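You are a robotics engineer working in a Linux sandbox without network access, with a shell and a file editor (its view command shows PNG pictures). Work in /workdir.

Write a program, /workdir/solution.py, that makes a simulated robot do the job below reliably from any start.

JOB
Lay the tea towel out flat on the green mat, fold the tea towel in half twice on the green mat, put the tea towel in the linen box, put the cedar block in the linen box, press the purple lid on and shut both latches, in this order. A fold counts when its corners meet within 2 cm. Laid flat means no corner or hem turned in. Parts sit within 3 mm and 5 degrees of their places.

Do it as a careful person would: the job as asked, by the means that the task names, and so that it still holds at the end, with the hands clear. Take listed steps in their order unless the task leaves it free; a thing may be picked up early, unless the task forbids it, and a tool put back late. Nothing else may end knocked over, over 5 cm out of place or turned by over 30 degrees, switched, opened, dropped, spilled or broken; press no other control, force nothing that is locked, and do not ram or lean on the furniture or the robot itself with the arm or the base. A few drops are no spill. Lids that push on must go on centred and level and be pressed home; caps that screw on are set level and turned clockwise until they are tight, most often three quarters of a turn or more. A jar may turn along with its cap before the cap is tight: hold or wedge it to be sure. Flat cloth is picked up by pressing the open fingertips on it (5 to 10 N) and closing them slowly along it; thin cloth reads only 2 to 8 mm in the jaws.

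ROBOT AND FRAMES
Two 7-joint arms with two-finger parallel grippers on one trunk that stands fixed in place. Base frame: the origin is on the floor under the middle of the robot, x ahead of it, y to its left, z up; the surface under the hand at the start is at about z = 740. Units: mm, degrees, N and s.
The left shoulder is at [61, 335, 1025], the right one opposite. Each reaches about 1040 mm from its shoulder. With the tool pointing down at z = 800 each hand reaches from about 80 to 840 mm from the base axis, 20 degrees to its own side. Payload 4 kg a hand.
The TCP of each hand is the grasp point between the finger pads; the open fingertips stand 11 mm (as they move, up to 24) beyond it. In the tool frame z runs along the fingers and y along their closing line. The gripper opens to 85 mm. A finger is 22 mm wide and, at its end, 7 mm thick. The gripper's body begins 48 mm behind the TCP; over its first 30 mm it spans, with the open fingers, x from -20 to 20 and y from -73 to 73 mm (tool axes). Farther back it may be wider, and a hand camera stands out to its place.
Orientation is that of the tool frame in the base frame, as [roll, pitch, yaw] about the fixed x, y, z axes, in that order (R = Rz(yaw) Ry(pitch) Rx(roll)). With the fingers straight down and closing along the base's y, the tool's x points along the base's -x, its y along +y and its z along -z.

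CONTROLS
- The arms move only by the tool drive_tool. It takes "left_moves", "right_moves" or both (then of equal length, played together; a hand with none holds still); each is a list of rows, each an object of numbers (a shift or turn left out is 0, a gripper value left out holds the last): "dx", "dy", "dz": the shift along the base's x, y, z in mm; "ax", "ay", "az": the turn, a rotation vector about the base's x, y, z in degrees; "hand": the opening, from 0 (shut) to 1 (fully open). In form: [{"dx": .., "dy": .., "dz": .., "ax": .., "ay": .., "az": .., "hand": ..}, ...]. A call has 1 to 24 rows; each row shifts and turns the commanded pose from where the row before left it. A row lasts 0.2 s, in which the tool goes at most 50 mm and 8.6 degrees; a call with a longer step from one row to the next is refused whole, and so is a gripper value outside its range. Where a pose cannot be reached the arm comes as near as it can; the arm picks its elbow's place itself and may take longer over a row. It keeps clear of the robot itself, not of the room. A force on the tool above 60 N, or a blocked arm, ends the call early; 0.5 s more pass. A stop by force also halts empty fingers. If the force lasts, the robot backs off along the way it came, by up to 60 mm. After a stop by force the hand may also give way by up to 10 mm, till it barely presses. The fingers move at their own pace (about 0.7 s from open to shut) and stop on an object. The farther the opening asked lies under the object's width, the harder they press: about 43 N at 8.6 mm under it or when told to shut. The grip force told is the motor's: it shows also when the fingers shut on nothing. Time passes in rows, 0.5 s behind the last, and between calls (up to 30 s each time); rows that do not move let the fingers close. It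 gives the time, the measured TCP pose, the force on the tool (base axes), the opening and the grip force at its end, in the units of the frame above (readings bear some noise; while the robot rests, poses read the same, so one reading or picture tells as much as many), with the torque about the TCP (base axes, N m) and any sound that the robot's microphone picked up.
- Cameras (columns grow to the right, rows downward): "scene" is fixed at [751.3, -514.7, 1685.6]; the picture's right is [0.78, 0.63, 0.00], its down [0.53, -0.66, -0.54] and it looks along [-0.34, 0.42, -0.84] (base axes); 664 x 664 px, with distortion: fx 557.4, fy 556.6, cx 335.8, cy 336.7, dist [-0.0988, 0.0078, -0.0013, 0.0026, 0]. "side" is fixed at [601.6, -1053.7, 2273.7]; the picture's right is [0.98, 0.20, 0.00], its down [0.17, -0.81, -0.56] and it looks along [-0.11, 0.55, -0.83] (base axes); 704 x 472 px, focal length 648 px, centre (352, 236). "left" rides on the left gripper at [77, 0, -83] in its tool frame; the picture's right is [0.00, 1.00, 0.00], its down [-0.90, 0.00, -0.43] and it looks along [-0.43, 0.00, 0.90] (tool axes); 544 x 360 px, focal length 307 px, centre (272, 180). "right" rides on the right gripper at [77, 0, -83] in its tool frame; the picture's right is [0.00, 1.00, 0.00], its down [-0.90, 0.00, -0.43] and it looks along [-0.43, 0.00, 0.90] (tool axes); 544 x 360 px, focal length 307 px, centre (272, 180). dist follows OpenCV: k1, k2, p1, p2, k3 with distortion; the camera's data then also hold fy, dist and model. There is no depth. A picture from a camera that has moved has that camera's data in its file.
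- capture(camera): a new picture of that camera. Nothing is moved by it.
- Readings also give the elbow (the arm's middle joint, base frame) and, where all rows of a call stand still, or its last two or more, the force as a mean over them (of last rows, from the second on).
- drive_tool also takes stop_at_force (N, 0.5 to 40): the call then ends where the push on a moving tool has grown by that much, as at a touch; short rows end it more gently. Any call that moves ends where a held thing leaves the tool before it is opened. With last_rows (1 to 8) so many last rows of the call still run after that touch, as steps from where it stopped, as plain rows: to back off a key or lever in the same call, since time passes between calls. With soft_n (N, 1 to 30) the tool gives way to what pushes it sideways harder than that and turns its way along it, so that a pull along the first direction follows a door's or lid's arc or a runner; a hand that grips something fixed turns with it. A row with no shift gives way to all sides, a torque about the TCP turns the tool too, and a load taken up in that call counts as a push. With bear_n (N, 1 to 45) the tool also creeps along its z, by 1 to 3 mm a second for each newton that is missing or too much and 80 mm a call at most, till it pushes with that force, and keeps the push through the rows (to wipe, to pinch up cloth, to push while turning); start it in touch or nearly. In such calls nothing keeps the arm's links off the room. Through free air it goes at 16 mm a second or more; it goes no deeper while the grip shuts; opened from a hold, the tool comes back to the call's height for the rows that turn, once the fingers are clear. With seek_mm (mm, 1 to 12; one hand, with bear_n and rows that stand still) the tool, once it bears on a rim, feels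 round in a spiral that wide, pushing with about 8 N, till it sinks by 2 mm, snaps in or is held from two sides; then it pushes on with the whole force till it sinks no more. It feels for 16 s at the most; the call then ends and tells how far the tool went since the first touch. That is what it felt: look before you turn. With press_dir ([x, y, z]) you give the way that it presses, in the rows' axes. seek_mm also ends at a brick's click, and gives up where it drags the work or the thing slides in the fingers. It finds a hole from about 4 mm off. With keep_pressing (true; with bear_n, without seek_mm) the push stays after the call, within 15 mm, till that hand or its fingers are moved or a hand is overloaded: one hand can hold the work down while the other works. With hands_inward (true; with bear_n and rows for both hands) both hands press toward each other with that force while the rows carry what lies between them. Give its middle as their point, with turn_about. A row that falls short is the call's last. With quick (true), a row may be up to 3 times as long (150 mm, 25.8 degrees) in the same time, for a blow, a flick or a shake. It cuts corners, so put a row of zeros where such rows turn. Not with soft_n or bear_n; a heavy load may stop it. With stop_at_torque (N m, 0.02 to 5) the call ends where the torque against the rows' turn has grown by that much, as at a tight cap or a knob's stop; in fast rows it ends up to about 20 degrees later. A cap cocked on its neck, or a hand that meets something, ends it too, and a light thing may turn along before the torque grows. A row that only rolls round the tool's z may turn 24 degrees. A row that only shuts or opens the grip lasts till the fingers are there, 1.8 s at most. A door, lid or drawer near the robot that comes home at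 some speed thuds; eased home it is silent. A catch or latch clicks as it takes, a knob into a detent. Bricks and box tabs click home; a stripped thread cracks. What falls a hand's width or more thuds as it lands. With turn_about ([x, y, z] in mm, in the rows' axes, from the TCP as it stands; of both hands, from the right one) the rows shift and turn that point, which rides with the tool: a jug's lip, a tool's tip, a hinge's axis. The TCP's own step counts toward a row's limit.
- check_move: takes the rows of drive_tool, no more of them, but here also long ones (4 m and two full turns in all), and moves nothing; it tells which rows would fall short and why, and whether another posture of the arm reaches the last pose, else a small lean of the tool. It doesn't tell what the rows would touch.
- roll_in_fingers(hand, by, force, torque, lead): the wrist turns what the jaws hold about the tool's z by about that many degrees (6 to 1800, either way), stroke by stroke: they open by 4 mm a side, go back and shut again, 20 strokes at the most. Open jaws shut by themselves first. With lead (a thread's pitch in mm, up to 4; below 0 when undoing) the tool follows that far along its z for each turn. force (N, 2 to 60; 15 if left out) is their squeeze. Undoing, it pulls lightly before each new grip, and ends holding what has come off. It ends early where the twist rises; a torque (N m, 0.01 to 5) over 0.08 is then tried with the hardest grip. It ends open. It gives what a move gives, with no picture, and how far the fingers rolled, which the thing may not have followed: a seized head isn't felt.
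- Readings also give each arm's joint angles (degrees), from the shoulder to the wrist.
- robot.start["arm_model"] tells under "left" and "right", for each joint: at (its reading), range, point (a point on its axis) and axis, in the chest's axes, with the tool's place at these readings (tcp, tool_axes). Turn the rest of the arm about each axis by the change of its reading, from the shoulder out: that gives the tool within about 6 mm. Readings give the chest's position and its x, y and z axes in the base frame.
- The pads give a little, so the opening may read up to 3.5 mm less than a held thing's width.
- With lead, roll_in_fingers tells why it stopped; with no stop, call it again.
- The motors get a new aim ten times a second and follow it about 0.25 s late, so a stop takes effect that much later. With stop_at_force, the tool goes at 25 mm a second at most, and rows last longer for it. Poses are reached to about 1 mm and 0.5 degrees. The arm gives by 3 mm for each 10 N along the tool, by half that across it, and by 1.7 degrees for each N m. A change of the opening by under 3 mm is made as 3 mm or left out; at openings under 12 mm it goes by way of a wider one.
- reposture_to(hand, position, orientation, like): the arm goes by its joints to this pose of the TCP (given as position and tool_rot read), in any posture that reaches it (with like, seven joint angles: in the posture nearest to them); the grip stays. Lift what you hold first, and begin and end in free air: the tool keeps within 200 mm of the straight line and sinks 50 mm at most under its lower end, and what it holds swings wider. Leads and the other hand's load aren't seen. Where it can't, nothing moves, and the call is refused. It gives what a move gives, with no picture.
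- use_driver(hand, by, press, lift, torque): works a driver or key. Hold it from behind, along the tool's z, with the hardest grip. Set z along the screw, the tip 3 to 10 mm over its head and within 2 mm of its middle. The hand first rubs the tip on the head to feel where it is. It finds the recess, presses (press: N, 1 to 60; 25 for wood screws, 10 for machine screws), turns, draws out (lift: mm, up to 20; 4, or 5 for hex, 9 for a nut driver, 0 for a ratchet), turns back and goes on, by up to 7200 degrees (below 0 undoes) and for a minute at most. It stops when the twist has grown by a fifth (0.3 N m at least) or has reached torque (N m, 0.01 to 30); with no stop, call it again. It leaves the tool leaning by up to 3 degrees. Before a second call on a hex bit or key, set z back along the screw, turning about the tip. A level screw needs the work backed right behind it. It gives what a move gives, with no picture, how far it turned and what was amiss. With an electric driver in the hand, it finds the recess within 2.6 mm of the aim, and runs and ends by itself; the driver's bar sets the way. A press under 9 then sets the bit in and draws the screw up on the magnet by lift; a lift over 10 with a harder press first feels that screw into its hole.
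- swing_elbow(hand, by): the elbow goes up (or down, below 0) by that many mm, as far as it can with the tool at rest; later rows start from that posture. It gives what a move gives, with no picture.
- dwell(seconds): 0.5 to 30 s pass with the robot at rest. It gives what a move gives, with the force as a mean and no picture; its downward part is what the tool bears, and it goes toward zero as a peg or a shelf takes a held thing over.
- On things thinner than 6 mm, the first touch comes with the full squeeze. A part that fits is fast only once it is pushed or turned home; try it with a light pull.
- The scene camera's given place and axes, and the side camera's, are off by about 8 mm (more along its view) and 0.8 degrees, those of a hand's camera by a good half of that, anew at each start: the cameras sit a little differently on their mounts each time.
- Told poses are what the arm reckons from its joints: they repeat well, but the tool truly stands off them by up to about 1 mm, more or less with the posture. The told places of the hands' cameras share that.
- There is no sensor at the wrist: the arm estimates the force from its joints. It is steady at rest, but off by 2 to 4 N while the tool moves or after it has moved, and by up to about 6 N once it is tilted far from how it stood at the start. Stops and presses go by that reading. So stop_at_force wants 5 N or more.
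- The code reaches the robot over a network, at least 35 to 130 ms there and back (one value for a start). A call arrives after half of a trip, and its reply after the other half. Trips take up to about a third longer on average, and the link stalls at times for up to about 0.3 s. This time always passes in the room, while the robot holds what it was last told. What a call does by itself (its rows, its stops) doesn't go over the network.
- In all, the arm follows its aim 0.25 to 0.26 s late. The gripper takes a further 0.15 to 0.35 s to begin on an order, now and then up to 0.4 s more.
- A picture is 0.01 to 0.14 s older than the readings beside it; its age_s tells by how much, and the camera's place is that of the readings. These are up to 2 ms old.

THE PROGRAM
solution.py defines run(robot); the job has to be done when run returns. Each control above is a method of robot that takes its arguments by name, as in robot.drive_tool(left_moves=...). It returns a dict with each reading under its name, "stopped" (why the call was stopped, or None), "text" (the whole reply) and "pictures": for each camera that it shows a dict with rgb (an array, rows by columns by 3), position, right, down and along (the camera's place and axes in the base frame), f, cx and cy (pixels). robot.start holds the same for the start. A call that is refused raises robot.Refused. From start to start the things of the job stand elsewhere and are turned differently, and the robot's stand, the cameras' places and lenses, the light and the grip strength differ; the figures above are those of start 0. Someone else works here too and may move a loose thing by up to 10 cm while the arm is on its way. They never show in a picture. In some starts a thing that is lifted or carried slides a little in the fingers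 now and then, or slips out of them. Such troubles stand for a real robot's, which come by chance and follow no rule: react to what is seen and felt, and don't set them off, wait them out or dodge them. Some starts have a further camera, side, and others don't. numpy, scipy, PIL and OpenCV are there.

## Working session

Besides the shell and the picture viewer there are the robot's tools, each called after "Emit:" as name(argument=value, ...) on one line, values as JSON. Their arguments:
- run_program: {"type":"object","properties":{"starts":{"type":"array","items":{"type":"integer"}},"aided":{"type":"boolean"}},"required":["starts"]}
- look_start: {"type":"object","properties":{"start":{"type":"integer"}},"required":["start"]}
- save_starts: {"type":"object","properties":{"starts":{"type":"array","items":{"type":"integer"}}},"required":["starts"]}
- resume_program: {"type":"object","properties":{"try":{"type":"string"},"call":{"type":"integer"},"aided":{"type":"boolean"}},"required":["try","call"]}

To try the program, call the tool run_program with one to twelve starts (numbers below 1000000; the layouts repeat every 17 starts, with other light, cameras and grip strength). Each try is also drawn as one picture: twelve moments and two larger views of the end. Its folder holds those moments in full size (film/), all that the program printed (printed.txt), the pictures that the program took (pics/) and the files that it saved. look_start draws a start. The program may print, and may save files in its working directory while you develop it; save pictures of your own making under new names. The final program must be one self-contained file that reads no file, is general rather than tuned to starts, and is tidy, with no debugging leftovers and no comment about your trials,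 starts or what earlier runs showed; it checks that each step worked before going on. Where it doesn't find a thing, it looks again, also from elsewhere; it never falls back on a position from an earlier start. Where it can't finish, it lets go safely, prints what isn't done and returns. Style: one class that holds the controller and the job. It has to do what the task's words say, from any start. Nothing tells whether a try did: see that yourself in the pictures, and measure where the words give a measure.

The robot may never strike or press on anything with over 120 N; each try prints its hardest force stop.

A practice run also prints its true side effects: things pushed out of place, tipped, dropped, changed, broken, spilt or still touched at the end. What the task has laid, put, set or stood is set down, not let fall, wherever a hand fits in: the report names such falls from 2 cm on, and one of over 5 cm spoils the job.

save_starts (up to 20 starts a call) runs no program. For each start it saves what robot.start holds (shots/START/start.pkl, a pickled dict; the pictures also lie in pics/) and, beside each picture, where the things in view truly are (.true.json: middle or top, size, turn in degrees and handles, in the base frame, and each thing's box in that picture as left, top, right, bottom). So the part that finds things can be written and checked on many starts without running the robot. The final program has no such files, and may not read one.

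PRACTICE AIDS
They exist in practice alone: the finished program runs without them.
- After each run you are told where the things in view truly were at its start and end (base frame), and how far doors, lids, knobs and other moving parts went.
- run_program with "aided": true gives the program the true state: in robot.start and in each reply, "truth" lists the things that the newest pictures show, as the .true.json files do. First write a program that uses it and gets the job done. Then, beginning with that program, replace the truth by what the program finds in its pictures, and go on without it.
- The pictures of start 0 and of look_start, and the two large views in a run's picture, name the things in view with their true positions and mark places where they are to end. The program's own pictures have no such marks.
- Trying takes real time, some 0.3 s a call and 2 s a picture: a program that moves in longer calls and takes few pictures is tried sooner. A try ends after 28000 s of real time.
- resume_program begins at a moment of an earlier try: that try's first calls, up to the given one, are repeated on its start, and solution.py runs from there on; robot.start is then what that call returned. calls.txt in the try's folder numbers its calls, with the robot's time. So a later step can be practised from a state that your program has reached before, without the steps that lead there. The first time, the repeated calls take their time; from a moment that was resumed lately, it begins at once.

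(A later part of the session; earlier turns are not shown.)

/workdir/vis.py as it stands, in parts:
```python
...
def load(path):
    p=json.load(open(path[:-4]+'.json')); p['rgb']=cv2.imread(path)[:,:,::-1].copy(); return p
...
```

```bash
cd /workdir && cat src/20_eyes.py src/30_mat.py
```

```text
    # ---------------------------------------------------------------- eyes

    def view_pose(self, hand, point, height, yaw, tilt=0.0):
        """The pose from which the hand's camera, `height` above the point, sees it clear of the fingers."""
        lean = toward(yaw) * (tilt - CAMERA_DIP)
        back = toward(yaw) * height * math.tan(math.radians(10 - tilt))
        camera = np.asarray(point, float) + np.r_[back, height]
        return self.aim(hand, camera - tool_axes(yaw, lean) @ CAMERA_AT, yaw, lean)

    def shoot(self, camera):
        return self.develop(camera, self.robot.capture(camera=camera)['pictures'][camera])

    def develop(self, camera, picture):
        """Adds the tone to a picture, and the mask of the pixels that the fingers leave free."""
        log = np.log(cv2.GaussianBlur(picture['rgb'].astype(np.float32), (0, 0), 0.7) + 4)
        tone = np.dstack([log[..., 0] - log[..., 2], log[..., 1] - (log[..., 0] + log[..., 2]) / 2, log.mean(2)])
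        picture = dict(picture, camera=camera, tone=tone, free=np.ones(tone.shape[:2], np.uint8))
        if camera in SIDE:
            pose, half = self.pose(camera), self.opening(camera) / 2
            axes = tool_axes(pose[3], pose[4:])
            for side in (-1, 1):
                for block in ([(15, -4, 13, 27), (15, -4, 16, -20)], [(22, -2, 24, -12), (22, -half, 72 - half, -50)]):
                    corners = [[x, side * (half + y), z] for reach, *ys, z in block for x in (-reach, reach) for y in ys]
                    outline = self.project(picture, pose[:3] + np.array(corners) @ axes.T)
                    cv2.fillConvexPoly(picture['free'], cv2.convexHull(outline.astype(np.int32)), 0)
        if camera not in self.white:
            pale = tone[(np.abs(tone[..., 0]) < 0.25) & (np.abs(tone[..., 1]) < 0.1) & (tone[..., 2] > 4)]
            self.white[camera] = np.median(pale, 0) if len(pale) > 500 else np.array([0, 0, 4.7])
        return picture

    def camera_frame(self, picture):
        """The camera's place and axes, set right by the measured error of its mount."""
        axes = np.column_stack([picture['right'], picture['down'], picture['along']])
        error = self.mount_error.get(picture['camera'], np.zeros(6))
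        return picture['position'] + axes @ error[:3], axes @ Rotation.from_rotvec(error[3:], degrees=True).as_matrix()

    @staticmethod
    def lens(picture):
        matrix = np.array([[picture['f'], 0, picture['cx'] - 0.5],
                           [0, picture.get('fy', picture['f']), picture['cy'] - 0.5], [0, 0, 1]])
        return matrix, np.array(picture.get('dist', np.zeros(5)), float)

    def project(self, picture, points):
        place, axes = self.camera_frame(picture)
        seen = (np.reshape(points, (-1, 3)) - place) @ axes
        x, y = np.clip(seen[:, :2] / np.maximum(seen[:, 2:], 1e-3), -1.5, 1.5).T
        matrix, (k1, k2, p1, p2, k3) = self.lens(picture)
        r2 = x * x + y * y
        gain = 1 + r2 * (k1 + r2 * (k2 + r2 * k3))
        bent = np.column_stack([x * gain + 2 * p1 * x * y + p2 * (r2 + 2 * x * x),
                                y * gain + p1 * (r2 + 2 * y * y) + 2 * p2 * x * y])
        return bent * np.diag(matrix)[:2] + matrix[:2, 2]

    def on_plane(self, picture, pixels, z):
        """Where the rays of the pixels meet the level plane at z."""
        place, axes = self.camera_frame(picture)
        flat = cv2.undistortPoints(np.reshape(pixels, (-1, 1, 2)).astype(float), *self.lens(picture))[:, 0]
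        rays = np.column_stack([flat, np.ones(len(flat))]) @ axes.T
        return (place + rays * ((z - place[2]) / rays[:, 2:]))[:, :2]

    def sample(self, picture, xy, z):
        """The tone at points (an array of rows by columns by 2) of a level plane, and which of them are in view."""
        pixels = self.project(picture, np.dstack([xy, np.full(xy.shape[:2], z)]))
        pixels = pixels.reshape(xy.shape).astype(np.float32)
        tone = cv2.remap(picture['tone'], pixels, None, cv2.INTER_LINEAR, borderMode=cv2.BORDER_REPLICATE)
        seen = cv2.remap(picture['free'], pixels, None, cv2.INTER_NEAREST) > 0
        return tone - self.white[picture['camera']], seen

    @staticmethod
    def grid(middle, half, pitch=1.0):
        """Points of the plane round the middle; the first index runs along x, the second along y."""
        xs, ys = (m + np.arange(-h, h + pitch / 2, pitch) for m, h in zip(middle, half))
        return np.dstack(np.meshgrid(xs, ys, indexing='ij'))

    @staticmethod
    def shows(kind, tone):
        """Which points have the colour of that kind of thing."""
        warm, green, bright = np.moveaxis(tone, -1, 0)
        if kind == 'mat':
            return (green > 0.14) & (warm < 0) & (warm > -0.45)
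        if kind == 'stripe':
            return (warm < -0.4) & (np.abs(green) < 0.15) & (bright > -1.9)
        if kind == 'linen':
            return (warm > 0.04) & (warm < 0.25) & (np.abs(green) < 0.08) & (bright > -1.2)
        if kind == 'lid':
            return (green < -0.085) & (warm < -0.05) & (bright > -1.9)
        if kind == 'purple':
            return (green < -0.3) & (warm < -0.1)
        if kind == 'cedar':
            return (warm > 0.4) & (green < 0.05) & (green > -0.2) & (bright > -1.9)
        return (warm > 0.5) & (green > 0.3)

    @staticmethod
    def blobs(mask, clean=3):
        """The connected parts of a mask, largest first."""
        mask = cv2.morphologyEx(mask.astype(np.uint8), cv2.MORPH_OPEN, np.ones((clean, clean), np.uint8))
        count, labels, stats, _ = cv2.connectedComponentsWithStats(mask)
        return [labels == k for k in sorted(range(1, count), key=lambda k: -stats[k, cv2.CC_STAT_AREA])[:12]]

    @staticmethod
    def rectangle(points):
        """Middle, heading of the long side, and (long, short) size of the tightest rectangle round the points."""
        middle, size, angle = cv2.minAreaRect(points.astype(np.float32))
        return np.array(middle), wrap(angle + 90 * (size[1] > size[0]), 180), np.sort(size)[::-1]

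    def edge_pixels(self, picture, points, normals, z, channel, levels, reach):
        """Pixels on an edge near the points: going along the normals, a channel of the tone passes from
        about levels[0] to about levels[1]. Returns them with the indices of their points."""
        steps = np.arange(-reach - 5, reach + 5.1, 0.5)
        tone, seen = self.sample(picture, points[:, None] + normals[:, None] * steps[:, None], z)
        share = (tone[..., channel] - levels[0]) / (levels[1] - levels[0])
        found, kept = [], []
        for k in np.flatnonzero(seen.all(1)):
            jump = np.convolve(share[k], np.r_[np.ones(8), 0, -np.ones(8)] / 8, 'same')
            at = 10 + int(np.argmax(jump[10:-10]))
            inner, outer = tone[k, at - 10:at - 5], tone[k, at + 6:at + 11]
            if abs(share[k, at - 10:at - 5].mean()) > 0.35 or abs(share[k, at + 6:at + 11].mean() - 1) > 0.35:
                continue
            low, high = self.linear(inner).mean(0), self.linear(outer).mean(0)
            mix = (self.linear(tone[k, at - 6:at + 7]) - low) @ (high - low) / norm(high - low) ** 2
            found.append(points[k] + normals[k] * (steps[at] + 0.5 * (6.5 - np.clip(mix, 0, 1).sum())))
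            kept.append(k)
        found = np.reshape(found, (-1, 2))
        return self.project(picture, np.column_stack([found, np.full(len(found), z)])), np.array(kept, int)

    @staticmethod
    def linear(tone):
        """Red, green and blue of a tone."""
        return np.exp(tone @ np.array([[0.5, 0, -0.5], [-1 / 3, 2 / 3, -1 / 3], [1, 1, 1]]))

    # ---------------------------------------------------------------- the mat, and the cameras' mounts

    def on_mat(self, x, y, z=0.0):
        """The place that lies at x, y from the mat's middle, along its sides, and z over it."""
        return np.r_[self.mat[:2] + turn2(self.mat[2]) @ [x, y], MAT_Z + z]

    def mat_coordinates(self, xy):
        return (np.asarray(xy)[..., :2] - self.mat[:2]) @ turn2(self.mat[2])

    def spot_mat(self, pictures):
        xy = self.grid((500, 0), (400, 600), 4)
        green = np.zeros(xy.shape[:2], bool)
        for picture in pictures:
            tone, seen = self.sample(picture, xy, MAT_Z)
            green |= self.shows('mat', tone) & seen
        for blob in self.blobs(green)[:1]:
            middle, angle, size = self.rectangle(xy[blob])
            if np.all(np.abs(size[::-1] - MAT_SIZE) < 60):
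                return np.r_[middle, wrap(angle - 90, 180)]
        return None

    def find_mat(self):
        pictures = [self.develop(camera, picture) for camera, picture in self.robot.start['pictures'].items()]
        self.mat = self.spot_mat(pictures)
        for hand in SIDE:
            if self.now[hand + '_joint angles'][6] < 0:
                self.unwind(hand)
        for x in (420, 320, 540):
            if self.mat is None:
                self.travel({hand: self.view_pose(hand, [x, side * 220, MAT_Z], 440, 180) for hand, side in SIDE.items()})
                self.mat = self.spot_mat([self.shoot(hand) for hand in SIDE])
        if self.mat is None:
            raise Unfinished('the green mat was not found')

    def calibrate(self):
        """Looks at the mat's edges from several sides and fits its place and the errors of both camera mounts."""
        pictures = []
        for x, y, height, yaw, tilt in ((50, 210, 330, 30, 25), (0, 190, 300, 95, 0), (0, 240, 420, 180, 0),
                                        (0, 170, 260, 250, 25)):
            self.travel({hand: self.view_pose(hand, self.on_mat(x, side * y), height, side * yaw, tilt)
                         for hand, side in SIDE.items()}, opening=0)
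            pictures += [self.shoot(hand) for hand in SIDE]
        for reach in (30, 8, 4):
            self.fit_mat(pictures, reach)
        for hand in SIDE:
            ring = self.mat_edge(12)[0][None]
            samples = [self.sample(picture, ring, TABLE_Z) for picture in pictures if picture['camera'] == hand]
            self.white[hand] = self.white[hand] + np.median(np.vstack([tone[seen] for tone, seen in samples]), 0)

    def mat_edge(self, outside=0.0):
        """Points round the mat, their outward normals, and the same normals in the mat's axes."""
        points, normals = [], []
        for normal in np.array([[1, 0], [-1, 0], [0, 1], [0, -1]]):
            across = np.abs(normal[::-1])
            for place in np.arange(12 - across @ self.mat_size / 2, across @ self.mat_size / 2 - 12, 10):
                points.append(normal * (self.mat_size / 2 + outside) + across * place)
                normals.append(normal)
        turn = turn2(self.mat[2]).T
        return self.mat[:2] + np.array(points) @ turn, np.array(normals) @ turn, np.array(normals)

    def fit_mat(self, pictures, reach):
        points, normals, sides = self.mat_edge()
        edges = [(picture, *self.edge_pixels(picture, points, normals, MAT_Z, 1, (0.27, 0), reach))
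                 for picture in pictures]
        edges = [edge for edge in edges if len(edge[2])]
        if sum(len(kept) for _, _, kept in edges) < 100:
            raise Unfinished("the mat's edges do not show")

        def misses(guess):
            self.mat, self.mat_size = guess[:3], guess[3:5]
            self.mount_error = dict(zip(SIDE, guess[5:].reshape(2, 6)))
            off = [((self.mat_coordinates(self.on_plane(picture, pixels, MAT_Z)) - sides[kept] * self.mat_size / 2)
                    * sides[kept]).sum(1) for picture, pixels, kept in edges]
            return np.concatenate(off + [self.mat_size - MAT_SIZE, guess[5:] * np.tile(np.repeat([0.3, 3], 3), 2)])

        first = np.r_[self.mat, self.mat_size, *(self.mount_error.get(hand, np.zeros(6)) for hand in SIDE)]
        self.misfit = misses(least_squares(misses, first, loss='soft_l1', x_scale='jac').x)
```

```bash
cd /workdir && cat src/40_towelsee.py src/50_towel.py dev/devjob.py dev/e4.py
```

```text
    # ---------------------------------------------------------------- seeing the towel

    def see_towel(self, picture, middle, half, z):
        """The towel's outline in a picture, as a dict of its maps, its area and its tips; None if it isn't there."""
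        xy = self.grid(middle, half)
        tone, seen = self.sample(picture, xy, z)
        over_mat = np.all(np.abs(self.mat_coordinates(xy)) < self.mat_size / 2 - 4, axis=-1)
        stripe = self.shows('stripe', tone) & seen
        smooth = cv2.GaussianBlur(tone, (0, 0), 1.2)
        cloth = np.where(over_mat, (tone[..., 1] < 0.12) & (tone[..., 1] > -0.15), self.shows('linen', smooth) | stripe) & seen
        cloth = cv2.morphologyEx(cloth.astype(np.uint8), cv2.MORPH_CLOSE, cv2.getStructuringElement(cv2.MORPH_ELLIPSE, (9, 9)))
        parts = [part for part in self.blobs(cloth) if part.sum() > 6000 and (part & stripe).sum() > 200]
        if not parts:
            return None
        cloth = ndimage.binary_fill_holes(parts[0])
        outline = max(cv2.findContours(cloth.astype(np.uint8), cv2.RETR_EXTERNAL, cv2.CHAIN_APPROX_NONE)[0], key=len)[:, 0, ::-1]
        seen[[0, -1]] = seen[:, [0, -1]] = False
        stripe = cv2.morphologyEx((stripe & cloth).astype(np.uint8), cv2.MORPH_OPEN, np.ones((2, 2), np.uint8))
        towel = dict(xy=xy, cloth=cloth, area=float(cloth.sum()), middle=xy[cloth].mean(0), outline=xy[tuple(outline.T)],
                     to_stripe=ndimage.distance_transform_edt(stripe == 0)[tuple(outline.T)],
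                     hidden=ndimage.distance_transform_edt(seen)[tuple(outline.T)] < 4)
        towel['tips'] = self.tips(towel)
        return towel

    def tips(self, towel):
        """The sharp points of the outline, best first. Each has its place, the way into the cloth, its angle,
        and a score that is high where it looks like a corner: white, at a hem's width from the stripes."""
        line = ndimage.gaussian_filter1d(towel['outline'], 1.5, axis=0, mode='wrap')
        run = np.r_[0, np.cumsum(np.linalg.norm(np.diff(line, axis=0, append=line[:1]), axis=1))]

        def along(distance):
            return np.column_stack([np.interp(run[:-1] + distance, run[:-1], line[:, k], period=run[-1]) for k in (0, 1)])

        ahead, behind = along(24) - line, along(-24) - line
        turning = np.sign(np.sum(line[:, 0] * np.roll(line[:, 1], -1) - line[:, 1] * np.roll(line[:, 0], -1)))
        angle = np.degrees(turning * (np.arctan2(*behind.T[::-1]) - np.arctan2(*ahead.T[::-1]))) % 360
        sharpest = (angle == ndimage.minimum_filter1d(angle, 31, mode='wrap')) & (angle < 135) & ~towel['hidden']
        found = []
        for k in np.flatnonzero(sharpest):
            hem = towel['to_stripe'][k]
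            score = np.interp(angle[k], (100, 140), (1, 0)) * np.interp(hem, (5, 20, 33, 50), (0.1, 1, 1, 0.1))
            found.append(dict(place=line[k], inward=unit(unit(ahead[k]) + unit(behind[k])), angle=angle[k], hem=hem, score=score))
        return sorted(found, key=lambda tip: -tip['score'])

    # ---------------------------------------------------------------- handling cloth

    def plan_pinch(self, hand, place, closing, swing=0.0):
        """The pose at which the fingertips stand on the place and close along the heading `closing`,
        with room in the wrist to turn on by `swing`. It leans only across that line, so both fingers touch."""
        best = None
        for slant in (0, 15, -15, 30, -30, 45, -45):
            for yaw in (closing + slant + 90, closing + slant - 90):
                winding = self.winding(hand, place, yaw)
                lean = self.least_lean(hand, place + [0, 0, PINCH_HEIGHT + 25], toward(yaw), 26)
                if lean is None or max(abs(winding), abs(winding + swing)) > 160:
                    continue
                cost = abs(slant) + norm(lean) + 0.05 * max(abs(winding), abs(winding + swing))
                if best is None or cost < best[0]:
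                    fingers = tool_axes(yaw, lean)[:, 2]
                    edge = np.r_[unit(lean) * 6, 0.19 * norm(lean)]
                    best = cost, self.aim(hand, place - fingers * PINCH_HEIGHT + edge, yaw, lean)

    def above(self, hand, pose, height):
        """A pose over the given one, drawn in toward the shoulder as far as the reach asks."""
        over = shifted(pose, dz=height)
        way = toward(self.bearing(hand, pose)) * (-10 if norm(pose[:2] - self.shoulder[hand][:2]) > 400 else 10)
        for _ in range(15):
            if not self.reaches(hand, over[:3], over[4:]):
                over[:2] += way
        return over

    def pinch(self, poses, width=PINCH_WIDTH, force=7):
        """Presses the open fingertips on the cloth and shuts them slowly along it."""
        self.move({hand: shifted(pose, dz=8) for hand, pose in poses.items()}, opening=width, step=25)
        rows = [{}] * 5 + [{'dx': 0.02, 'hand': float(w / 85)} for w in np.linspace(width, 0, 8)[1:]] + [{'hand': 0}]
        self.drive({hand: rows for hand in poses}, bear_n=force, press_dir=[0, 0, -1])

    def holds_cloth(self, hand):
        return self.opening(hand) > 0.7

    def smooth_out(self, hands, width=PINCH_WIDTH + 8, force=4):
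        """Sets pinched cloth down and opens the fingers along it, which draws the pinch flat again."""
        self.drive({hand: [{}] * 3 for hand in hands}, bear_n=force, press_dir=[0, 0, -1])
        rows = [{'dx': 0.02, 'hand': float(w / 85)} for w in np.linspace(0, width, 7)[1:]] + [{}]
        self.drive({hand: rows for hand in hands})
        self.lift(hands, 70, step=25)

    def span(self):
        return norm(self.pose('left')[:2] - self.pose('right')[:2])

    def draw_taut(self):
        """Moves the hands apart till the cloth between them pulls; returns the span, or None if it never does."""
        stopped_at = None
        while all(map(self.holds_cloth, SIDE)) and self.span() < LONGEST_SPAN:
            way = unit(self.pose('left')[:2] - self.pose('right')[:2]) * min(60, (LONGEST_SPAN + 4 - self.span()) / 2)
            self.move({hand: shifted(self.pose(hand), *(side * way)) for hand, side in SIDE.items()}, step=4, stop_at_force=5)
            self.trace('taut')
            if self.now['stopped']:
                if stopped_at is not None and self.span() < stopped_at + 14:
                    return self.span() if all(map(self.holds_cloth, SIDE)) else None
                stopped_at = self.span()
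        return None

    def pair_poses(self, yaws, span, x, y, z):
        """Poses of both hands in a line along the mat, with their middle at x, y and the fingertips at z over it."""
        poses = {}
        for hand, side in SIDE.items():
            place = self.on_mat(x, y + side * span / 2, z + PINCH_HEIGHT)
            poses[hand] = self.aim(hand, place, yaws[hand])
            poses[hand][3] = yaws[hand]
        return poses

    def move_pair(self, yaws, span, y, course, **options):
        stations = [self.pair_poses(yaws, span, x, y, z) for x, z in course]
        return self.move({hand: [station[hand] for station in stations] for hand in SIDE}, **options)

    def lay_by_two(self, tips, towel):
        """Takes the towel by two tips, draws it taut in the air and lays it on the mat by dragging."""
        line = tips['left']['place'] - tips['right']['place']
        poses, yaws = {}, {}
        for hand, side in SIDE.items():
            tip = tips[hand]
            slant = wrap(heading(tip['inward']) - heading(-side * line))
            swing = wrap(self.mat[2] + 90 - heading(line)) + np.clip(slant, -50, 50) - slant
            poses[hand] = self.plan_pinch(hand, self.pinch_place(tip), heading(tip['inward']), swing)
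            if poses[hand] is None:
                return
            yaws[hand] = poses[hand][3] + swing
        trail = 1 if (towel['middle'] - tips['left']['place']) @ [line[1], -line[0]] > 0 else -1
        self.travel({hand: [self.level(hand), self.above(hand, pose, 130)] for hand, pose in poses.items()}, opening=PINCH_WIDTH)
        self.pinch(poses)
        self.trace('pinched')
        self.move({hand: self.above(hand, self.pose(hand), 50) for hand in SIDE}, settle=2)
        self.trace('lifted')
        holding = [hand for hand in SIDE if self.holds_cloth(hand)]
        if len(holding) < 2:
            self.move({hand: shifted(poses[hand], dz=5) for hand in holding} or {'left': self.pose('left')})
            self.grip(SIDE, PINCH_WIDTH)
            self.move({hand: self.above(hand, self.pose(hand), 90) for hand in SIDE})
            return
        span = self.span()
        self.move({hand: [self.above(hand, self.pose(hand), 100), pose]
                   for hand, pose in self.pair_poses(yaws, min(span, 400) - 6, 30, 10, 330).items()})
        span = self.draw_taut() or self.span()
        self.say('span', span, 'trail', trail)
        self.peek('taut')
        span -= 8
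        if span > 365:
            self.move_pair(yaws, span, 12, [(-180, 240), (-180, 195), (-60, 110), (80, 40), (135, 20), (140, 4)], step=35)
        elif trail > 0:
            self.move_pair(yaws, span, 0, [(230, 270), (220, 215), (90, 120), (-40, 45), (-100, 20), (-105, 4)], step=35)
        else:
            self.move_pair(yaws, span, 0, [(-185, 270), (-180, 215), (-70, 120), (60, 45), (115, 20), (120, 4)], step=35)
        self.smooth_out(SIDE)

    def level(self, hand):
        """The pose that the hand has, lifted to a height at which it clears all that is on the table."""
        pose = self.pose(hand)
        return self.above(hand, pose, max(0.0, TABLE_Z + 150 - pose[2]))

    def pinch_place(self, tip):
        xy = tip['place'] + tip['inward'] * PINCH_DEPTH
        over_mat = np.all(np.abs(self.mat_coordinates(xy)) < self.mat_size / 2)
        return np.r_[xy, (MAT_Z if over_mat else TABLE_Z) + 2]

    def lay_by_one(self, tip):
        """Lifts the towel by one tip till it hangs free and drags it down across the mat."""
        place = self.pinch_place(tip)
        hand = 'left' if self.mat_coordinates(place)[1] > -20 else 'right'
        side, other = SIDE[hand], 'right' if hand == 'left' else 'left'
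        swing = wrap(self.mat[2] - side * 55 - heading(tip['inward']))
        pose = self.plan_pinch(hand, place, heading(tip['inward']), swing)
        if pose is None:
            return
        self.travel({hand: [self.level(hand), self.above(hand, pose, 130)], other: self.rest_pose(other)}, opening=PINCH_WIDTH)
        self.pinch({hand: pose})
        self.trace('pinched')
        self.move({hand: self.above(hand, self.pose(hand), 110)}, settle=1)
        self.trace('lifted')
        if self.holds_cloth(hand):
            course = [(230, -60, 470), (220, -70, 410), (110, -50, 330), (0, 50, 170), (-90, 150, 40), (-105, 170, 20), (-108, 173, 4)]
            way = [self.aim(hand, self.on_mat(x, side * y, z + PINCH_HEIGHT), 0) for x, y, z in course]
            for station in way:
                station[3] = pose[3] + swing
            self.move({hand: way}, step=35)
            self.smooth_out([hand])

    def look_at_mat(self):
        self.travel({'left': [self.level('left'), self.view_pose('left', self.on_mat(0, 0), 450, 180)],
                     'right': [self.level('right'), self.rest_pose('right')]}, opening=0)
        return self.see_towel(self.shoot('left'), self.mat[:2] + [30, 0], (220, 270), MAT_Z + 2)

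    def spot_towel(self, pictures):
        xy = self.grid(self.mat[:2] + [150, 0], (350, 450), 2)
        votes = np.zeros(xy.shape[:2], np.float32)
        for picture in pictures:
            tone, seen = self.sample(picture, xy, TABLE_Z + 20)
            linen = cv2.blur((self.shows('linen', tone) & seen).astype(np.float32), (25, 25))
            votes += (self.shows('stripe', tone) & seen) * (linen > 0.15)
        votes = cv2.GaussianBlur(votes, (0, 0), 30)
        return xy[np.unravel_index(votes.argmax(), votes.shape)] if votes.max() > 0.01 else None

    def look_at_heap(self, place):
        hand = 'left' if place[1] > self.mat[1] - 30 else 'right'
        other = 'right' if hand == 'left' else 'left'
        for height, tilt in ((300, 0), (300, -10), (260, -15)):
            pose = self.view_pose(hand, np.r_[place, TABLE_Z], height, self.bearing(hand, place) * 0.5 + 180, tilt)
            if self.reaches(hand, pose[:3], pose[4:]):
                break
        self.travel({hand: [self.level(hand), pose], other: [self.level(other), self.rest_pose(other)]}, opening=0)
        return self.see_towel(self.shoot(hand), place, (200, 230), TABLE_Z + 2)

    def choose_pair(self, towel):
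        best = None
        for left in towel['tips']:
            for right in towel['tips']:
                line = left['place'] - right['place']
                if norm(line) < 225 or abs(wrap(heading(line) - 90)) > 55:
                    continue
                score = left['score'] * right['score'] * np.interp(norm(line), (225, 300, 355, 385, 410), (0.6, 0.7, 1, 1, 0.65))
                if best is None or score > best[0]:
                    best = score, dict(left=left, right=right)
        return best[1] if best and best[0] > 0.25 else None


import time, pickle
class Dev(Job):
    def __init__(s, robot):
        s.logf = open('log.txt', 'w', buffering=1); s.t0 = time.time(); s.n = 0; s.truth = {}
        for t in robot.start.get('truth') or []: s.truth[t['name'] + ('_top' if 'top' in t else '')] = t
        super().__init__(robot)
    def say(s, *a):
        f = lambda x: np.round(x, 1).tolist() if isinstance(x, (np.ndarray, float)) else x
        print(f"[{s.now['time_s']:.0f}s {time.time()-s.t0:.0f}r]", *map(f, a), file=s.logf)
    def trace(s, tag, hands=('left', 'right')):
        L = s.now
        s.say(tag, *[f"{h[0].upper()} {np.round(s.pose(h)).astype(int).tolist()} z={L[h+'_position'][2]} F={L[h+'_ft_force']} w={L[h+'_gripper_width']} g={L[h+'_gripper_force']:.0f}".replace(', ', ',') for h in hands], (L['stopped'] or '')[8:40])
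    def drive(s, rows, **o):
        ok = super().drive(rows, **o)
        t = s.now['text'].split('time_s')[0].strip()
        if (t or not ok) and 'as much as was asked' not in (s.now['stopped'] or ''): s.say('NOTE', (t or s.now['stopped'])[:260].replace('\n', ' | '))
        for k in s.now:
            if 'sound' in k or 'heard' in k or 'micro' in k: s.say('SOUND', k, s.now[k])
        return ok
    def move(s, ways, *a, **o):
        ok = super().move(ways, *a, **o)
        if not ok and not s.now['stopped']:
            for h, w in ways.items():
                e = s.pose(h) - np.atleast_2d(w)[-1]
                if norm(e[:3]) > 10 or norm(e[3:]) > 5: s.say('SHORT', h, np.atleast_2d(w)[-1], 'err', e, [int(v) for v in s.now[h + '_joint angles']])
        return ok
    def shoot(s, cam, tag=''):
        rep = s.robot.capture(camera=cam); p = rep['pictures'][cam]
        for t in rep.get('truth') or []: s.truth[t['name'] + ('_top' if 'top' in t else '')] = t
        s.n += 1
        tag = tag or sys._getframe(1).f_code.co_name
        t = [t for t in rep.get('truth') or [] if t['name'] == 'tea towel']
        s.say('cap', s.n, cam, tag, *([str(np.array(t[0]['own_corners'], int).tolist()).replace(' ', ''), t[0]['lies_open'], t[0]['top_z']] if t and tag != 'calibrate' else []))
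        q = s.develop(cam, p)
        pickle.dump(dict(p, truth=rep.get('truth'), tag=tag, cam=cam, last={k: v for k, v in s.now.items() if k not in ('pictures', 'text', 'truth')},
                         white=s.white, mount_error=s.mount_error, mat=s.mat, mat_size=s.mat_size, box=getattr(s, 'box', None)), open(f'c{s.n:03d}.pkl', 'wb'))
        return q
    def peek(s, tag): s.shoot('scene', tag)
import sys
def run(robot):
    s = Dev(robot)
    try:
        s.find_mat(); s.say('mat',s.mat)
        pics=[s.develop(k,p) for k,p in robot.start['pictures'].items()]
        s.calibrate(); s.say('mat',s.mat,s.mat_size,s.mount_error['left'],s.mount_error['right'],'rms',float(np.std(s.misfit)),len(s.misfit),s.truth['green mat_top']['top'])
        place=s.spot_towel(pics); s.say('towel at',place,s.truth['tea towel']['centre'])
        towel=s.look_at_heap(place)
        for k in range(4):
            if towel is None: towel=s.look_at_heap(place)
            s.say('tips',[(np.round(t['place']).tolist(),round(t['score'],2)) for t in towel['tips'] if t['score']>.15],'area',towel['area'])
            pair=s.choose_pair(towel)
            if pair: s.say('PAIR',pair['left']['place'],pair['right']['place']); s.lay_by_two(pair,towel)
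            else: s.say('ONE'); s.lay_by_one(towel['tips'][0])
            towel=s.look_at_mat()
    except Exception:
        import traceback; s.say(traceback.format_exc())
```

```bash
cd /workdir && ls runs; for s in 0 2 5; do echo "== $s"; grep -v calibrate runs/005_start$s/log.txt | cut -c1-260; done
```

```text
002_start0
003_start0
003_start12
003_start2
003_start7
004_start12
004_start14
004_start2
004_start8
005_start0
005_start12
005_start2
005_start5
005_start7
005_start9
== 0
[0s 0r] mat [384.0, -18.0, 0.0]
[13s 22r] mat [389.9, -20.0, 0.1] [318.8, 450.0] [2.9, -0.2, -6.6, -0.5, -0.1, -0.1] [-1.4, -0.2, -0.5, 0.0, 0.2, -0.4] rms 0.3 481 [390.0, -20.0, 743.0]
[13s 22r] towel at [675.9, -94.0] [700.0, -63.0, 762.0]
[17s 26r] cap 9 right look_at_heap [[757,39,742],[650,-60,741],[682,-189,742],[801,-45,741]] 0.2 811.0
[17s 26r] tips [([613.0, -112.0], np.float64(1.0)), ([674.0, -194.0], np.float64(1.0)), ([754.0, 37.0], np.float64(1.0)), ([682.0, 30.0], np.float64(1.0)), ([669.0, -4.0], np.float64(1.0)), ([702.0, -106.0], np.float64(0.89)), ([719.0, -54.0], np.float64(0.88)
[17s 26r] PAIR [754.3, 36.8] [673.9, -193.7]
[22s 34r] SHORT right [688.6, -169.8, 772.0, -211.6, 0.0, 0.0] err [3.8, -0.7, 19.5, -0.3, 0.1, -0.4] [-146, -72, -114, 52, -60, 82, -18]
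[32s 69r] pinched L [734,18,767,125,4,-6] z=767.2 F=[-1.9,0.5,6.4] w=0.0 g=35 R [690,-171,794,-212,0,0] z=793.7 F=[-1.7,-0.1,6.7] w=0.0 g=34 
[34s 74r] lifted L [724,22,813,125,4,-5] z=812.9 F=[-0.8,-0.1,-0.3] w=0.0 g=34 R [689,-170,841,-212,0,0] z=840.6 F=[-3.3,1.3,0.1] w=0.0 g=34 
[42s 85r] cap 10 left look_at_mat [[765,47,741],[655,-51,741],[696,-175,742],[814,-53,741]] 0.2 808.0
[46s 90r] cap 11 right look_at_heap [[765,47,741],[655,-51,741],[696,-175,742],[814,-53,741]] 0.2 808.0
[46s 90r] tips [([617.0, -96.0], np.float64(1.0)), ([633.0, -114.0], np.float64(1.0)), ([728.0, -33.0], np.float64(1.0)), ([761.0, 46.0], np.float64(1.0)), ([760.0, -96.0], np.float64(0.46)), ([700.0, -175.0], np.float64(0.31)), ([695.0, 47.0], np.float64(0.18
[46s 90r] ONE
[56s 113r] pinched L [399,431,1010,180,10,0] z=1009.5 F=[-1.9,-0.6,0.0] w=35.9 g=0 R [626,-69,766,-198,0,0] z=766.0 F=[-0.9,1.2,5.9] w=2.3 g=43 
[57s 120r] lifted L [399,431,1009,180,10,0] z=1009.4 F=[-2.0,-0.9,-0.3] w=35.9 g=0 R [625,-70,873,-198,0,0] z=872.8 F=[0.6,1.8,0.3] w=2.3 g=43 
[75s 173r] cap 12 left look_at_mat [[538,18,744],[290,-118,751],[291,-119,748],[562,-32,751]] 0.4 777.0
[75s 173r] tips [([518.0, 61.0], np.float64(0.87)), ([274.0, -230.0], np.float64(0.84))] area 42077.0
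[75s 173r] PAIR [517.9, 60.6] [274.1, -230.0]
[89s 214r] pinched L [513,32,770,170,0,0] z=769.5 F=[-1.2,1.0,7.0] w=0.0 g=8 R [301,-218,770,-247,0,0] z=769.7 F=[-0.6,3.2,6.9] w=6.8 g=5 
[90s 219r] NOTE stopped in row 3 (left hand): the held thing left the tool; the commanded pose is now the measured one
[90s 219r] lifted L [513,33,815,170,0,0] z=814.9 F=[-1.3,-0.3,0.8] w=0.0 g=8 R [300,-219,817,-247,0,0] z=816.9 F=[-1.3,0.7,-1.6] w=5.7 g=1 in row 3 (left hand): the held t
[97s 239r] cap 13 left look_at_mat [[534,12,744],[269,-142,751],[272,-132,747],[564,-33,750]] 0.4 785.0
[97s 239r] tips [([244.0, -149.0], np.float64(1.0)), ([507.0, 49.0], np.float64(0.77)), ([299.0, -244.0], np.float64(0.48))] area 42078.0
[97s 239r] PAIR [506.9, 48.8] [244.1, -149.0]
[108s 272r] pinched L [503,20,770,171,0,0] z=769.5 F=[0.2,0.8,6.3] w=0.0 g=34 R [273,-158,770,-107,0,0] z=770.3 F=[-0.9,-1.0,6.6] w=2.9 g=43 
[110s 281r] lifted L [502,21,816,171,0,0] z=816.2 F=[-0.8,1.6,-0.4] w=0.0 g=34 R [271,-157,818,-107,0,0] z=818.2 F=[-0.5,1.4,0.3] w=2.9 g=42 
[116s 301r] cap 14 left look_at_mat [[534,8,744],[265,-145,756],[261,-135,768],[567,-34,749]] 0.4 786.0
== 2
[0s 0r] mat [448.0, 24.0, 0.0]
[11s 17r] mat [440.8, 30.3, -0.1] [317.4, 449.5] [5.0, 3.4, -4.4, 0.2, -0.1, -0.1] [3.3, -0.4, 2.5, -0.3, 0.6, 0.3] rms 0.3 531 [440.0, 30.0, 743.0]
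[11s 17r] towel at [712.8, -75.7] [727.0, -22.0, 760.0]
[15s 22r] cap 9 right look_at_heap [[772,93,742],[671,-14,742],[683,-144,741],[844,28,741]] 0.2 801.0
[15s 22r] tips [([684.0, -138.0], np.float64(1.0)), ([770.0, 90.0], np.float64(1.0)), ([699.0, 73.0], np.float64(1.0)), ([647.0, -32.0], np.float64(0.86)), ([685.0, 38.0], np.float64(0.71)), ([739.0, -116.0], np.float64(0.16))] area 22711.0
[15s 22r] PAIR [770.2, 89.8] [683.8, -138.5]
[27s 50r] pinched L [753,67,768,135,5,-5] z=767.7 F=[-1.3,-0.6,7.1] w=0.0 g=27 R [695,-112,766,-203,1,0] z=766.2 F=[0.0,-0.9,6.6] w=0.0 g=28 
[28s 55r] lifted L [752,68,814,135,5,-4] z=813.9 F=[-0.6,1.5,-0.4] w=0.0 g=27 R [694,-113,811,-203,0,0] z=811.0 F=[0.7,-0.2,-0.3] w=0.0 g=26 
[36s 64r] cap 10 left look_at_mat [[778,105,742],[675,-5,742],[679,-140,741],[851,34,741]] 0.3 795.0
[40s 70r] cap 11 right look_at_heap [[778,105,742],[675,-5,742],[679,-140,741],[851,34,741]] 0.3 795.0
[40s 70r] tips [([776.0, 103.0], np.float64(1.0)), ([651.0, -24.0], np.float64(0.75)), ([680.0, -134.0], np.float64(0.72)), ([693.0, 48.0], np.float64(0.56)), ([706.0, 85.0], np.float64(0.55))] area 24215.0
[40s 70r] PAIR [775.6, 102.8] [679.9, -134.5]
[52s 96r] pinched L [761,78,768,139,5,-4] z=767.8 F=[-1.4,-0.5,7.3] w=0.0 g=27 R [695,-108,767,-209,0,0] z=766.8 F=[-1.4,0.1,6.7] w=2.0 g=34 
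[54s 103r] lifted L [750,82,813,139,5,-4] z=813.1 F=[-0.4,-0.9,1.2] w=0.0 g=27 R [694,-110,812,-209,0,0] z=811.8 F=[1.1,-0.6,-1.1] w=1.5 g=34 
[64s 126r] cap 12 left look_at_mat [[787,120,741],[683,11,742],[671,-150,741],[858,45,741]] 0.3 801.0
[67s 129r] cap 13 right look_at_heap [[787,120,741],[683,11,742],[671,-150,741],[858,45,741]] 0.3 801.0
[67s 129r] tips [([676.0, -142.0], np.float64(1.0)), ([786.0, 116.0], np.float64(1.0)), ([716.0, 97.0], np.float64(0.51)), ([704.0, 62.0], np.float64(0.48)), ([660.0, -8.0], np.float64(0.22))] area 28535.0
[67s 129r] PAIR [786.2, 116.1] [675.6, -142.4]
[83s 171r] pinched L [771,92,768,139,6,-5] z=767.8 F=[-1.2,0.3,7.3] w=2.4 g=5 R [676,-113,767,-179,0,0] z=766.6 F=[-1.2,-0.4,7.4] w=2.8 g=4 
[84s 176r] lifted L [760,97,814,139,6,-5] z=813.6 F=[0.0,-0.8,1.3] w=2.4 g=4 R [675,-114,812,-179,0,0] z=812.0 F=[0.5,-0.6,-0.8] w=2.8 g=4 
[91s 197r] taut L [471,211,1095,162,0,0] z=1095.1 F=[-1.1,0.2,0.2] w=2.4 g=4 R [471,-131,1095,-156,0,0] z=1094.7 F=[-0.9,-0.4,-0.2] w=2.8 g=4 
[94s 206r] taut L [471,257,1095,162,0,0] z=1095.3 F=[0.4,0.5,0.0] w=0.0 g=9 R [470,-177,1095,-156,0,0] z=1094.9 F=[-0.8,-0.6,-1.1] w=2.8 g=4 in row 13 (left hand): the force
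[94s 206r] span 434.8 trail 1
[94s 208r] cap 14 scene taut [[501,41,750],[450,-145,857],[467,-184,1053],[579,-121,744]] 0.2 1083.0
[109s 261r] cap 15 left look_at_mat [[462,43,748],[382,-179,768],[596,-183,767],[538,-204,742]] 0.3 780.0
[109s 261r] tips [([466.0, 41.0], np.float64(1.0)), ([613.0, -177.0], np.float64(0.5)), ([523.0, -206.0], np.float64(0.15))] area 34752.0
[109s 261r] PAIR [465.8, 40.7] [613.3, -176.7]
[126s 312r] pinched L [470,14,770,186,0,0] z=769.7 F=[0.6,1.4,6.6] w=0.8 g=34 R [594,-155,770,-134,0,0] z=770.5 F=[-3.0,0.6,6.9] w=3.2 g=5 
[127s 318r] lifted L [469,13,816,186,0,0] z=816.2 F=[-0.2,-0.7,1.0] w=0.8 g=34 R [594,-156,817,-134,0,0] z=816.8 F=[0.0,-1.1,-1.7] w=2.8 g=4 
[135s 344r] taut L [472,202,1094,152,0,0] z=1094.5 F=[-1.0,-0.7,1.5] w=0.8 g=34 R [470,-122,1094,-168,0,0] z=1094.0 F=[-0.3,-0.9,0.9] w=2.8 g=4 
[138s 362r] taut L [472,261,1094,152,0,0] z=1094.5 F=[-0.2,-3.0,0.4] w=0.8 g=33 R [470,-180,1094,-168,0,0] z=1094.2 F=[0.2,2.1,-0.4] w=3.2 g=5 
[138s 362r] span 441.5 trail -1
[138s 364r] cap 16 scene taut [[471,286,1052],[455,-26,892],[450,-185,1076],[455,123,887]] 0.2 1085.0
[144s 386r] NOTE stopped in row 22 (left hand): the held thing left the tool; the commanded pose is now the measured one
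[154s 407r] cap 17 left look_at_mat [[574,257,775],[404,-46,745],[577,-201,750],[397,120,753]] 0.6 775.0
== 5
[8s 7r] mat [492.0, 38.0, 0.0]
[21s 25r] mat [489.8, 30.2, -0.0] [318.4, 449.9] [0.8, 3.0, 5.8, 0.3, -0.3, -0.1] [-2.9, -3.6, -5.2, 0.1, -0.1, -0.2] rms 0.3 525 [490.0, 30.0, 743.0]
[21s 25r] towel at [757.8, -83.8] [771.0, -15.0, 762.0]
[24s 29r] cap 9 right look_at_heap [[732,114,742],[717,-35,741],[834,-85,741],[838,52,741]] 0.2 808.0
[24s 29r] tips [([733.0, 111.0], np.float64(1.0)), ([741.0, -117.0], np.float64(0.84)), ([687.0, 59.0], np.float64(0.6)), ([842.0, -106.0], np.float64(0.22))] area 24162.0
[24s 29r] PAIR [732.6, 110.6] [740.8, -117.4]
[35s 57r] pinched L [736,80,766,175,2,0] z=765.5 F=[-0.2,-2.0,6.6] w=1.6 g=27 R [755,-92,766,-197,6,-1] z=765.7 F=[-0.6,-1.9,6.1] w=2.7 g=27 
[37s 65r] lifted L [725,85,809,175,2,0] z=808.6 F=[-0.7,-0.9,-1.1] w=1.6 g=26 R [753,-92,808,-197,6,-2] z=808.2 F=[0.6,0.0,-1.1] w=2.7 g=27 
[44s 92r] taut L [520,187,1095,172,0,0] z=1094.6 F=[0.3,-1.6,-0.9] w=1.6 g=26 R [520,-107,1094,-199,0,0] z=1094.4 F=[-0.7,0.8,-0.9] w=2.7 g=27 
[47s 104r] taut L [520,239,1095,172,0,0] z=1094.7 F=[1.6,-4.8,-0.8] w=1.6 g=27 R [520,-158,1095,-199,0,0] z=1095.3 F=[-0.9,5.0,-1.6] w=2.7 g=27 in row 15 (left hand): the force
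[48s 110r] NOTE stopped in row 4 (left hand): the held thing left the tool; the commanded pose is now the measured one
[48s 110r] taut L [520,255,1094,173,0,0] z=1094.4 F=[0.3,-0.4,-0.2] w=0.0 g=22 R [521,-174,1094,-199,0,0] z=1093.6 F=[-1.0,2.5,-1.0] w=2.7 g=27 in row 4 (left hand): the held t
[48s 110r] span 429.7 trail 1
[48s 112r] cap 10 scene taut [[596,-96,744],[455,-128,957],[542,-215,1019],[528,-170,747]] 0.1 1086.0
[64s 169r] cap 11 left look_at_mat [[536,-79,745],[506,-139,765],[684,-222,741],[535,-164,744]] 0.2 786.0
[64s 169r] tips [([490.0, -215.0], np.float64(1.0)), ([537.0, -78.0], np.float64(1.0))] area 23078.0
[64s 169r] ONE
[79s 213r] pinched L [400,430,1010,180,10,0] z=1010.0 F=[-0.2,-0.2,-0.5] w=35.9 g=0 R [487,-184,773,-173,0,0] z=773.2 F=[-1.5,2.0,7.0] w=6.2 g=4 
[81s 223r] lifted L [401,430,1010,180,10,0] z=1010.0 F=[-0.3,-0.1,0.0] w=35.9 g=0 R [487,-186,879,-173,0,0] z=879.4 F=[-0.7,-0.1,-1.2] w=2.3 g=27 
[98s 294r] cap 12 left look_at_mat [[439,-33,744],[433,-75,776],[553,-37,752],[438,-7,755]] 0.3 790.0
[98s 294r] tips [([555.0, -36.0], np.float64(1.0)), ([441.0, -5.0], np.float64(0.42)), ([552.0, -121.0], np.float64(0.3))] area 27923.0
[98s 294r] ONE
[111s 316r] pinched L [400,430,1010,180,10,0] z=1009.8 F=[0.3,-0.2,0.7] w=35.9 g=0 R [533,-52,768,-53,1,0] z=768.2 F=[-1.8,-1.0,7.2] w=0.0 g=20 
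[112s 320r] NOTE stopped in row 3 (right hand): the held thing left the tool; the commanded pose is now the measured one
[112s 320r] lifted L [400,430,1010,180,10,0] z=1009.7 F=[0.0,-0.5,0.8] w=35.9 g=0 R [532,-53,848,-53,1,0] z=847.9 F=[-0.6,-1.2,-2.0] w=0.0 g=19 in row 3 (right hand): the held 
[117s 325r] cap 13 left look_at_mat [[439,-33,744],[432,-74,775],[557,-32,745],[438,-7,755]] 0.3 787.0
[117s 325r] tips [([558.0, -31.0], np.float64(0.7)), ([439.0, -4.0], np.float64(0.41))] area 29097.0
[117s 325r] ONE
[130s 358r] pinched L [400,430,1010,180,10,0] z=1009.5 F=[1.2,-0.3,-0.3] w=35.9 g=0 R [539,-48,768,-48,0,1] z=768.2 F=[0.7,1.4,6.8] w=2.0 g=27 
[132s 370r] lifted L [400,430,1010,180,10,0] z=1009.5 F=[1.3,-0.3,-0.3] w=35.9 g=0 R [537,-50,873,-48,0,0] z=873.3 F=[1.3,1.0,-2.0] w=2.0 g=27 
[150s 442r] cap 14 left look_at_mat [[709,27,741],[517,28,753],[392,-117,744],[694,32,751]] 0.3 784.0
```

```bash
cd /workdir && nproc && free -g | head -2 && cat dev/off.py dev/tv.py dev/sh.py dev/caps.py && python3 - <<'E'
import pickle,cv2,numpy as np
c=pickle.load(open('runs/005_start2/c017.pkl','rb'))
im=cv2.resize(c['rgb'],None,fx=2.2,fy=2.2,interpolation=cv2.INTER_CUBIC)
cv2.imwrite('v/a.png',im[...,::-1])
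print([t for t in c['truth'] if t['name']=='tea towel'])
E
```

```text
2
               total        used        free      shared  buff/cache   available
Mem:               3           0           3           0           0           3
import sys,glob,pickle,types; sys.path.insert(0,'/workdir'); sys.path.insert(0,'/workdir/dev')
from vis import *
from caps import caps
src=''.join(open(f).read() for f in sorted(glob.glob('/workdir/src/*.py')))
ns={}; exec(compile(src,'sol','exec'),ns); globals().update({k:v for k,v in ns.items() if not k.startswith('__')})
def job(start=0):
    r=types.SimpleNamespace(start=pickle.load(open(f'/workdir/shots/{start%17}/start.pkl','rb')))
    return Job(r)
def dev(j,c):
    j.now=c['last']
    for k in ('white','mount_error','mat','mat_size'):
        if c.get(k) is not None and len(c[k]): setattr(j,k,dict(c[k]) if isinstance(c[k],dict) else c[k])
    return j.develop(c['cam'],c)
def tr(c,name,top=False):
    for t in c.get('truth') or []:
        if t['name']==name and ('top' in t)==top: return t
def draw(j,p,t,z,truth=None,xy=None,label=''):
    xy=t['xy'] if t else xy
    uv=j.project(p,np.dstack([xy,np.full(xy.shape[:2],z)])).reshape(xy.shape).astype(np.float32)
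    im=cv2.remap(p['rgb'],uv,None,cv2.INTER_LINEAR)
    o=xy[0,0]
    P=lambda q:(int(round(q[1]-o[1])),int(round(q[0]-o[0])))
    if t:
        for q,h in zip(t['outline'],t['hidden']): im[P(q)[::-1]]=(255,0,255) if h else (255,140,0)
        for k in t['tips']:
            if k['score']>.15:
                cv2.line(im,P(k['place']),P(k['place']+k['inward']*20),(255,0,0),1)
                cv2.putText(im,f"{k['score']:.1f}",P(k['place']-k['inward']*14+[4,-10]),0,.4,(255,255,0),1)
    if truth:
        for i,q in enumerate(truth['own_corners']):
            cv2.circle(im,P(q),3,(0,255,255),1); cv2.putText(im,str(i),P(np.add(q[:2],[-3,3])),0,.4,(0,200,255),1)
    cv2.putText(im,label,(3,14),0,.5,(255,255,0),1)
    return im
from off import *
run=sys.argv[1]; n=int(sys.argv[2]); sc=float(sys.argv[3]); tags=sys.argv[4].split(',') if len(sys.argv)>4 else ['look_at_heap','look_at_mat']
ims=[]
for r in sorted(glob.glob(f'runs/{run}*')):
    s=int(r.split('start')[1]); j=job(s); row=[]
    for i,c in enumerate(caps(r)):
        if c['tag'] in tags:
            p=dev(j,c)
            if c['tag']=='look_at_heap':
                mid=j.on_plane(p,[[272,125]],740)[0]; half=(190,250); z=742
            else: mid=j.mat[:2]+[20,0]; half=(190,250); z=745
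            t=j.see_towel(p,mid,half,z)
            row.append(cv2.resize(draw(j,p,t,z,tr(c,'tea towel'),j.grid(mid,half),f'{s}:{i+1}'),None,fx=sc,fy=sc,interpolation=cv2.INTER_AREA))
    if row: ims+=row+[row[0]*0]*(-len(row)%n)
save('v/a.png',sheet(ims,n))
import sys; sys.path.insert(0,'/workdir/dev')
from caps import *
run,cam=sys.argv[1],sys.argv[2]; sc=float(sys.argv[3]) if len(sys.argv)>3 else 1
n=int(sys.argv[4]) if len(sys.argv)>4 else 4
ims=[]
for r in sorted(glob.glob(f'runs/{run}*')):
    for i,c in enumerate(caps(r)):
        if c['cam'] in cam.split(',') or c['tag'] in cam.split(','):
            im=cv2.resize(c['rgb'],None,fx=sc,fy=sc,interpolation=cv2.INTER_AREA)
            for t in c['truth'] or []:
                if t['name']=='tea towel':
                    for k,q in enumerate(project(c,t['own_corners'])*sc):
                        cv2.putText(im,str(k),(int(q[0])-3,int(q[1])+3),0,.4,(255,0,0),1)
            cv2.putText(im,f"{r.split('start')[1]}:{i+1} {c['tag']}",(3,14),0,.5,(255,255,0),1); ims.append(im)
save('v/a.png',sheet(ims,n))
import sys,glob,pickle; sys.path.insert(0,'/workdir')
from vis import *
def caps(run): return [pickle.load(open(f,'rb')) for f in sorted(glob.glob(run+'/c*.pkl'))]
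[{'name': 'tea towel', 'centre': [535.0, 36.0, 747.0], 'corners': [[397.0, 120.0, 753.0], [577.0, -201.0, 750.0], [577.0, -201.0, 750.0], [577.0, 259.0, 758.0]], 'top_z': 775.0, 'own_corners': [[574.0, 257.0, 775.0], [404.0, -46.0, 745.0], [577.0, -201.0, 750.0], [397.0, 120.0, 753.0]], 'lies_open': 0.57}]
```

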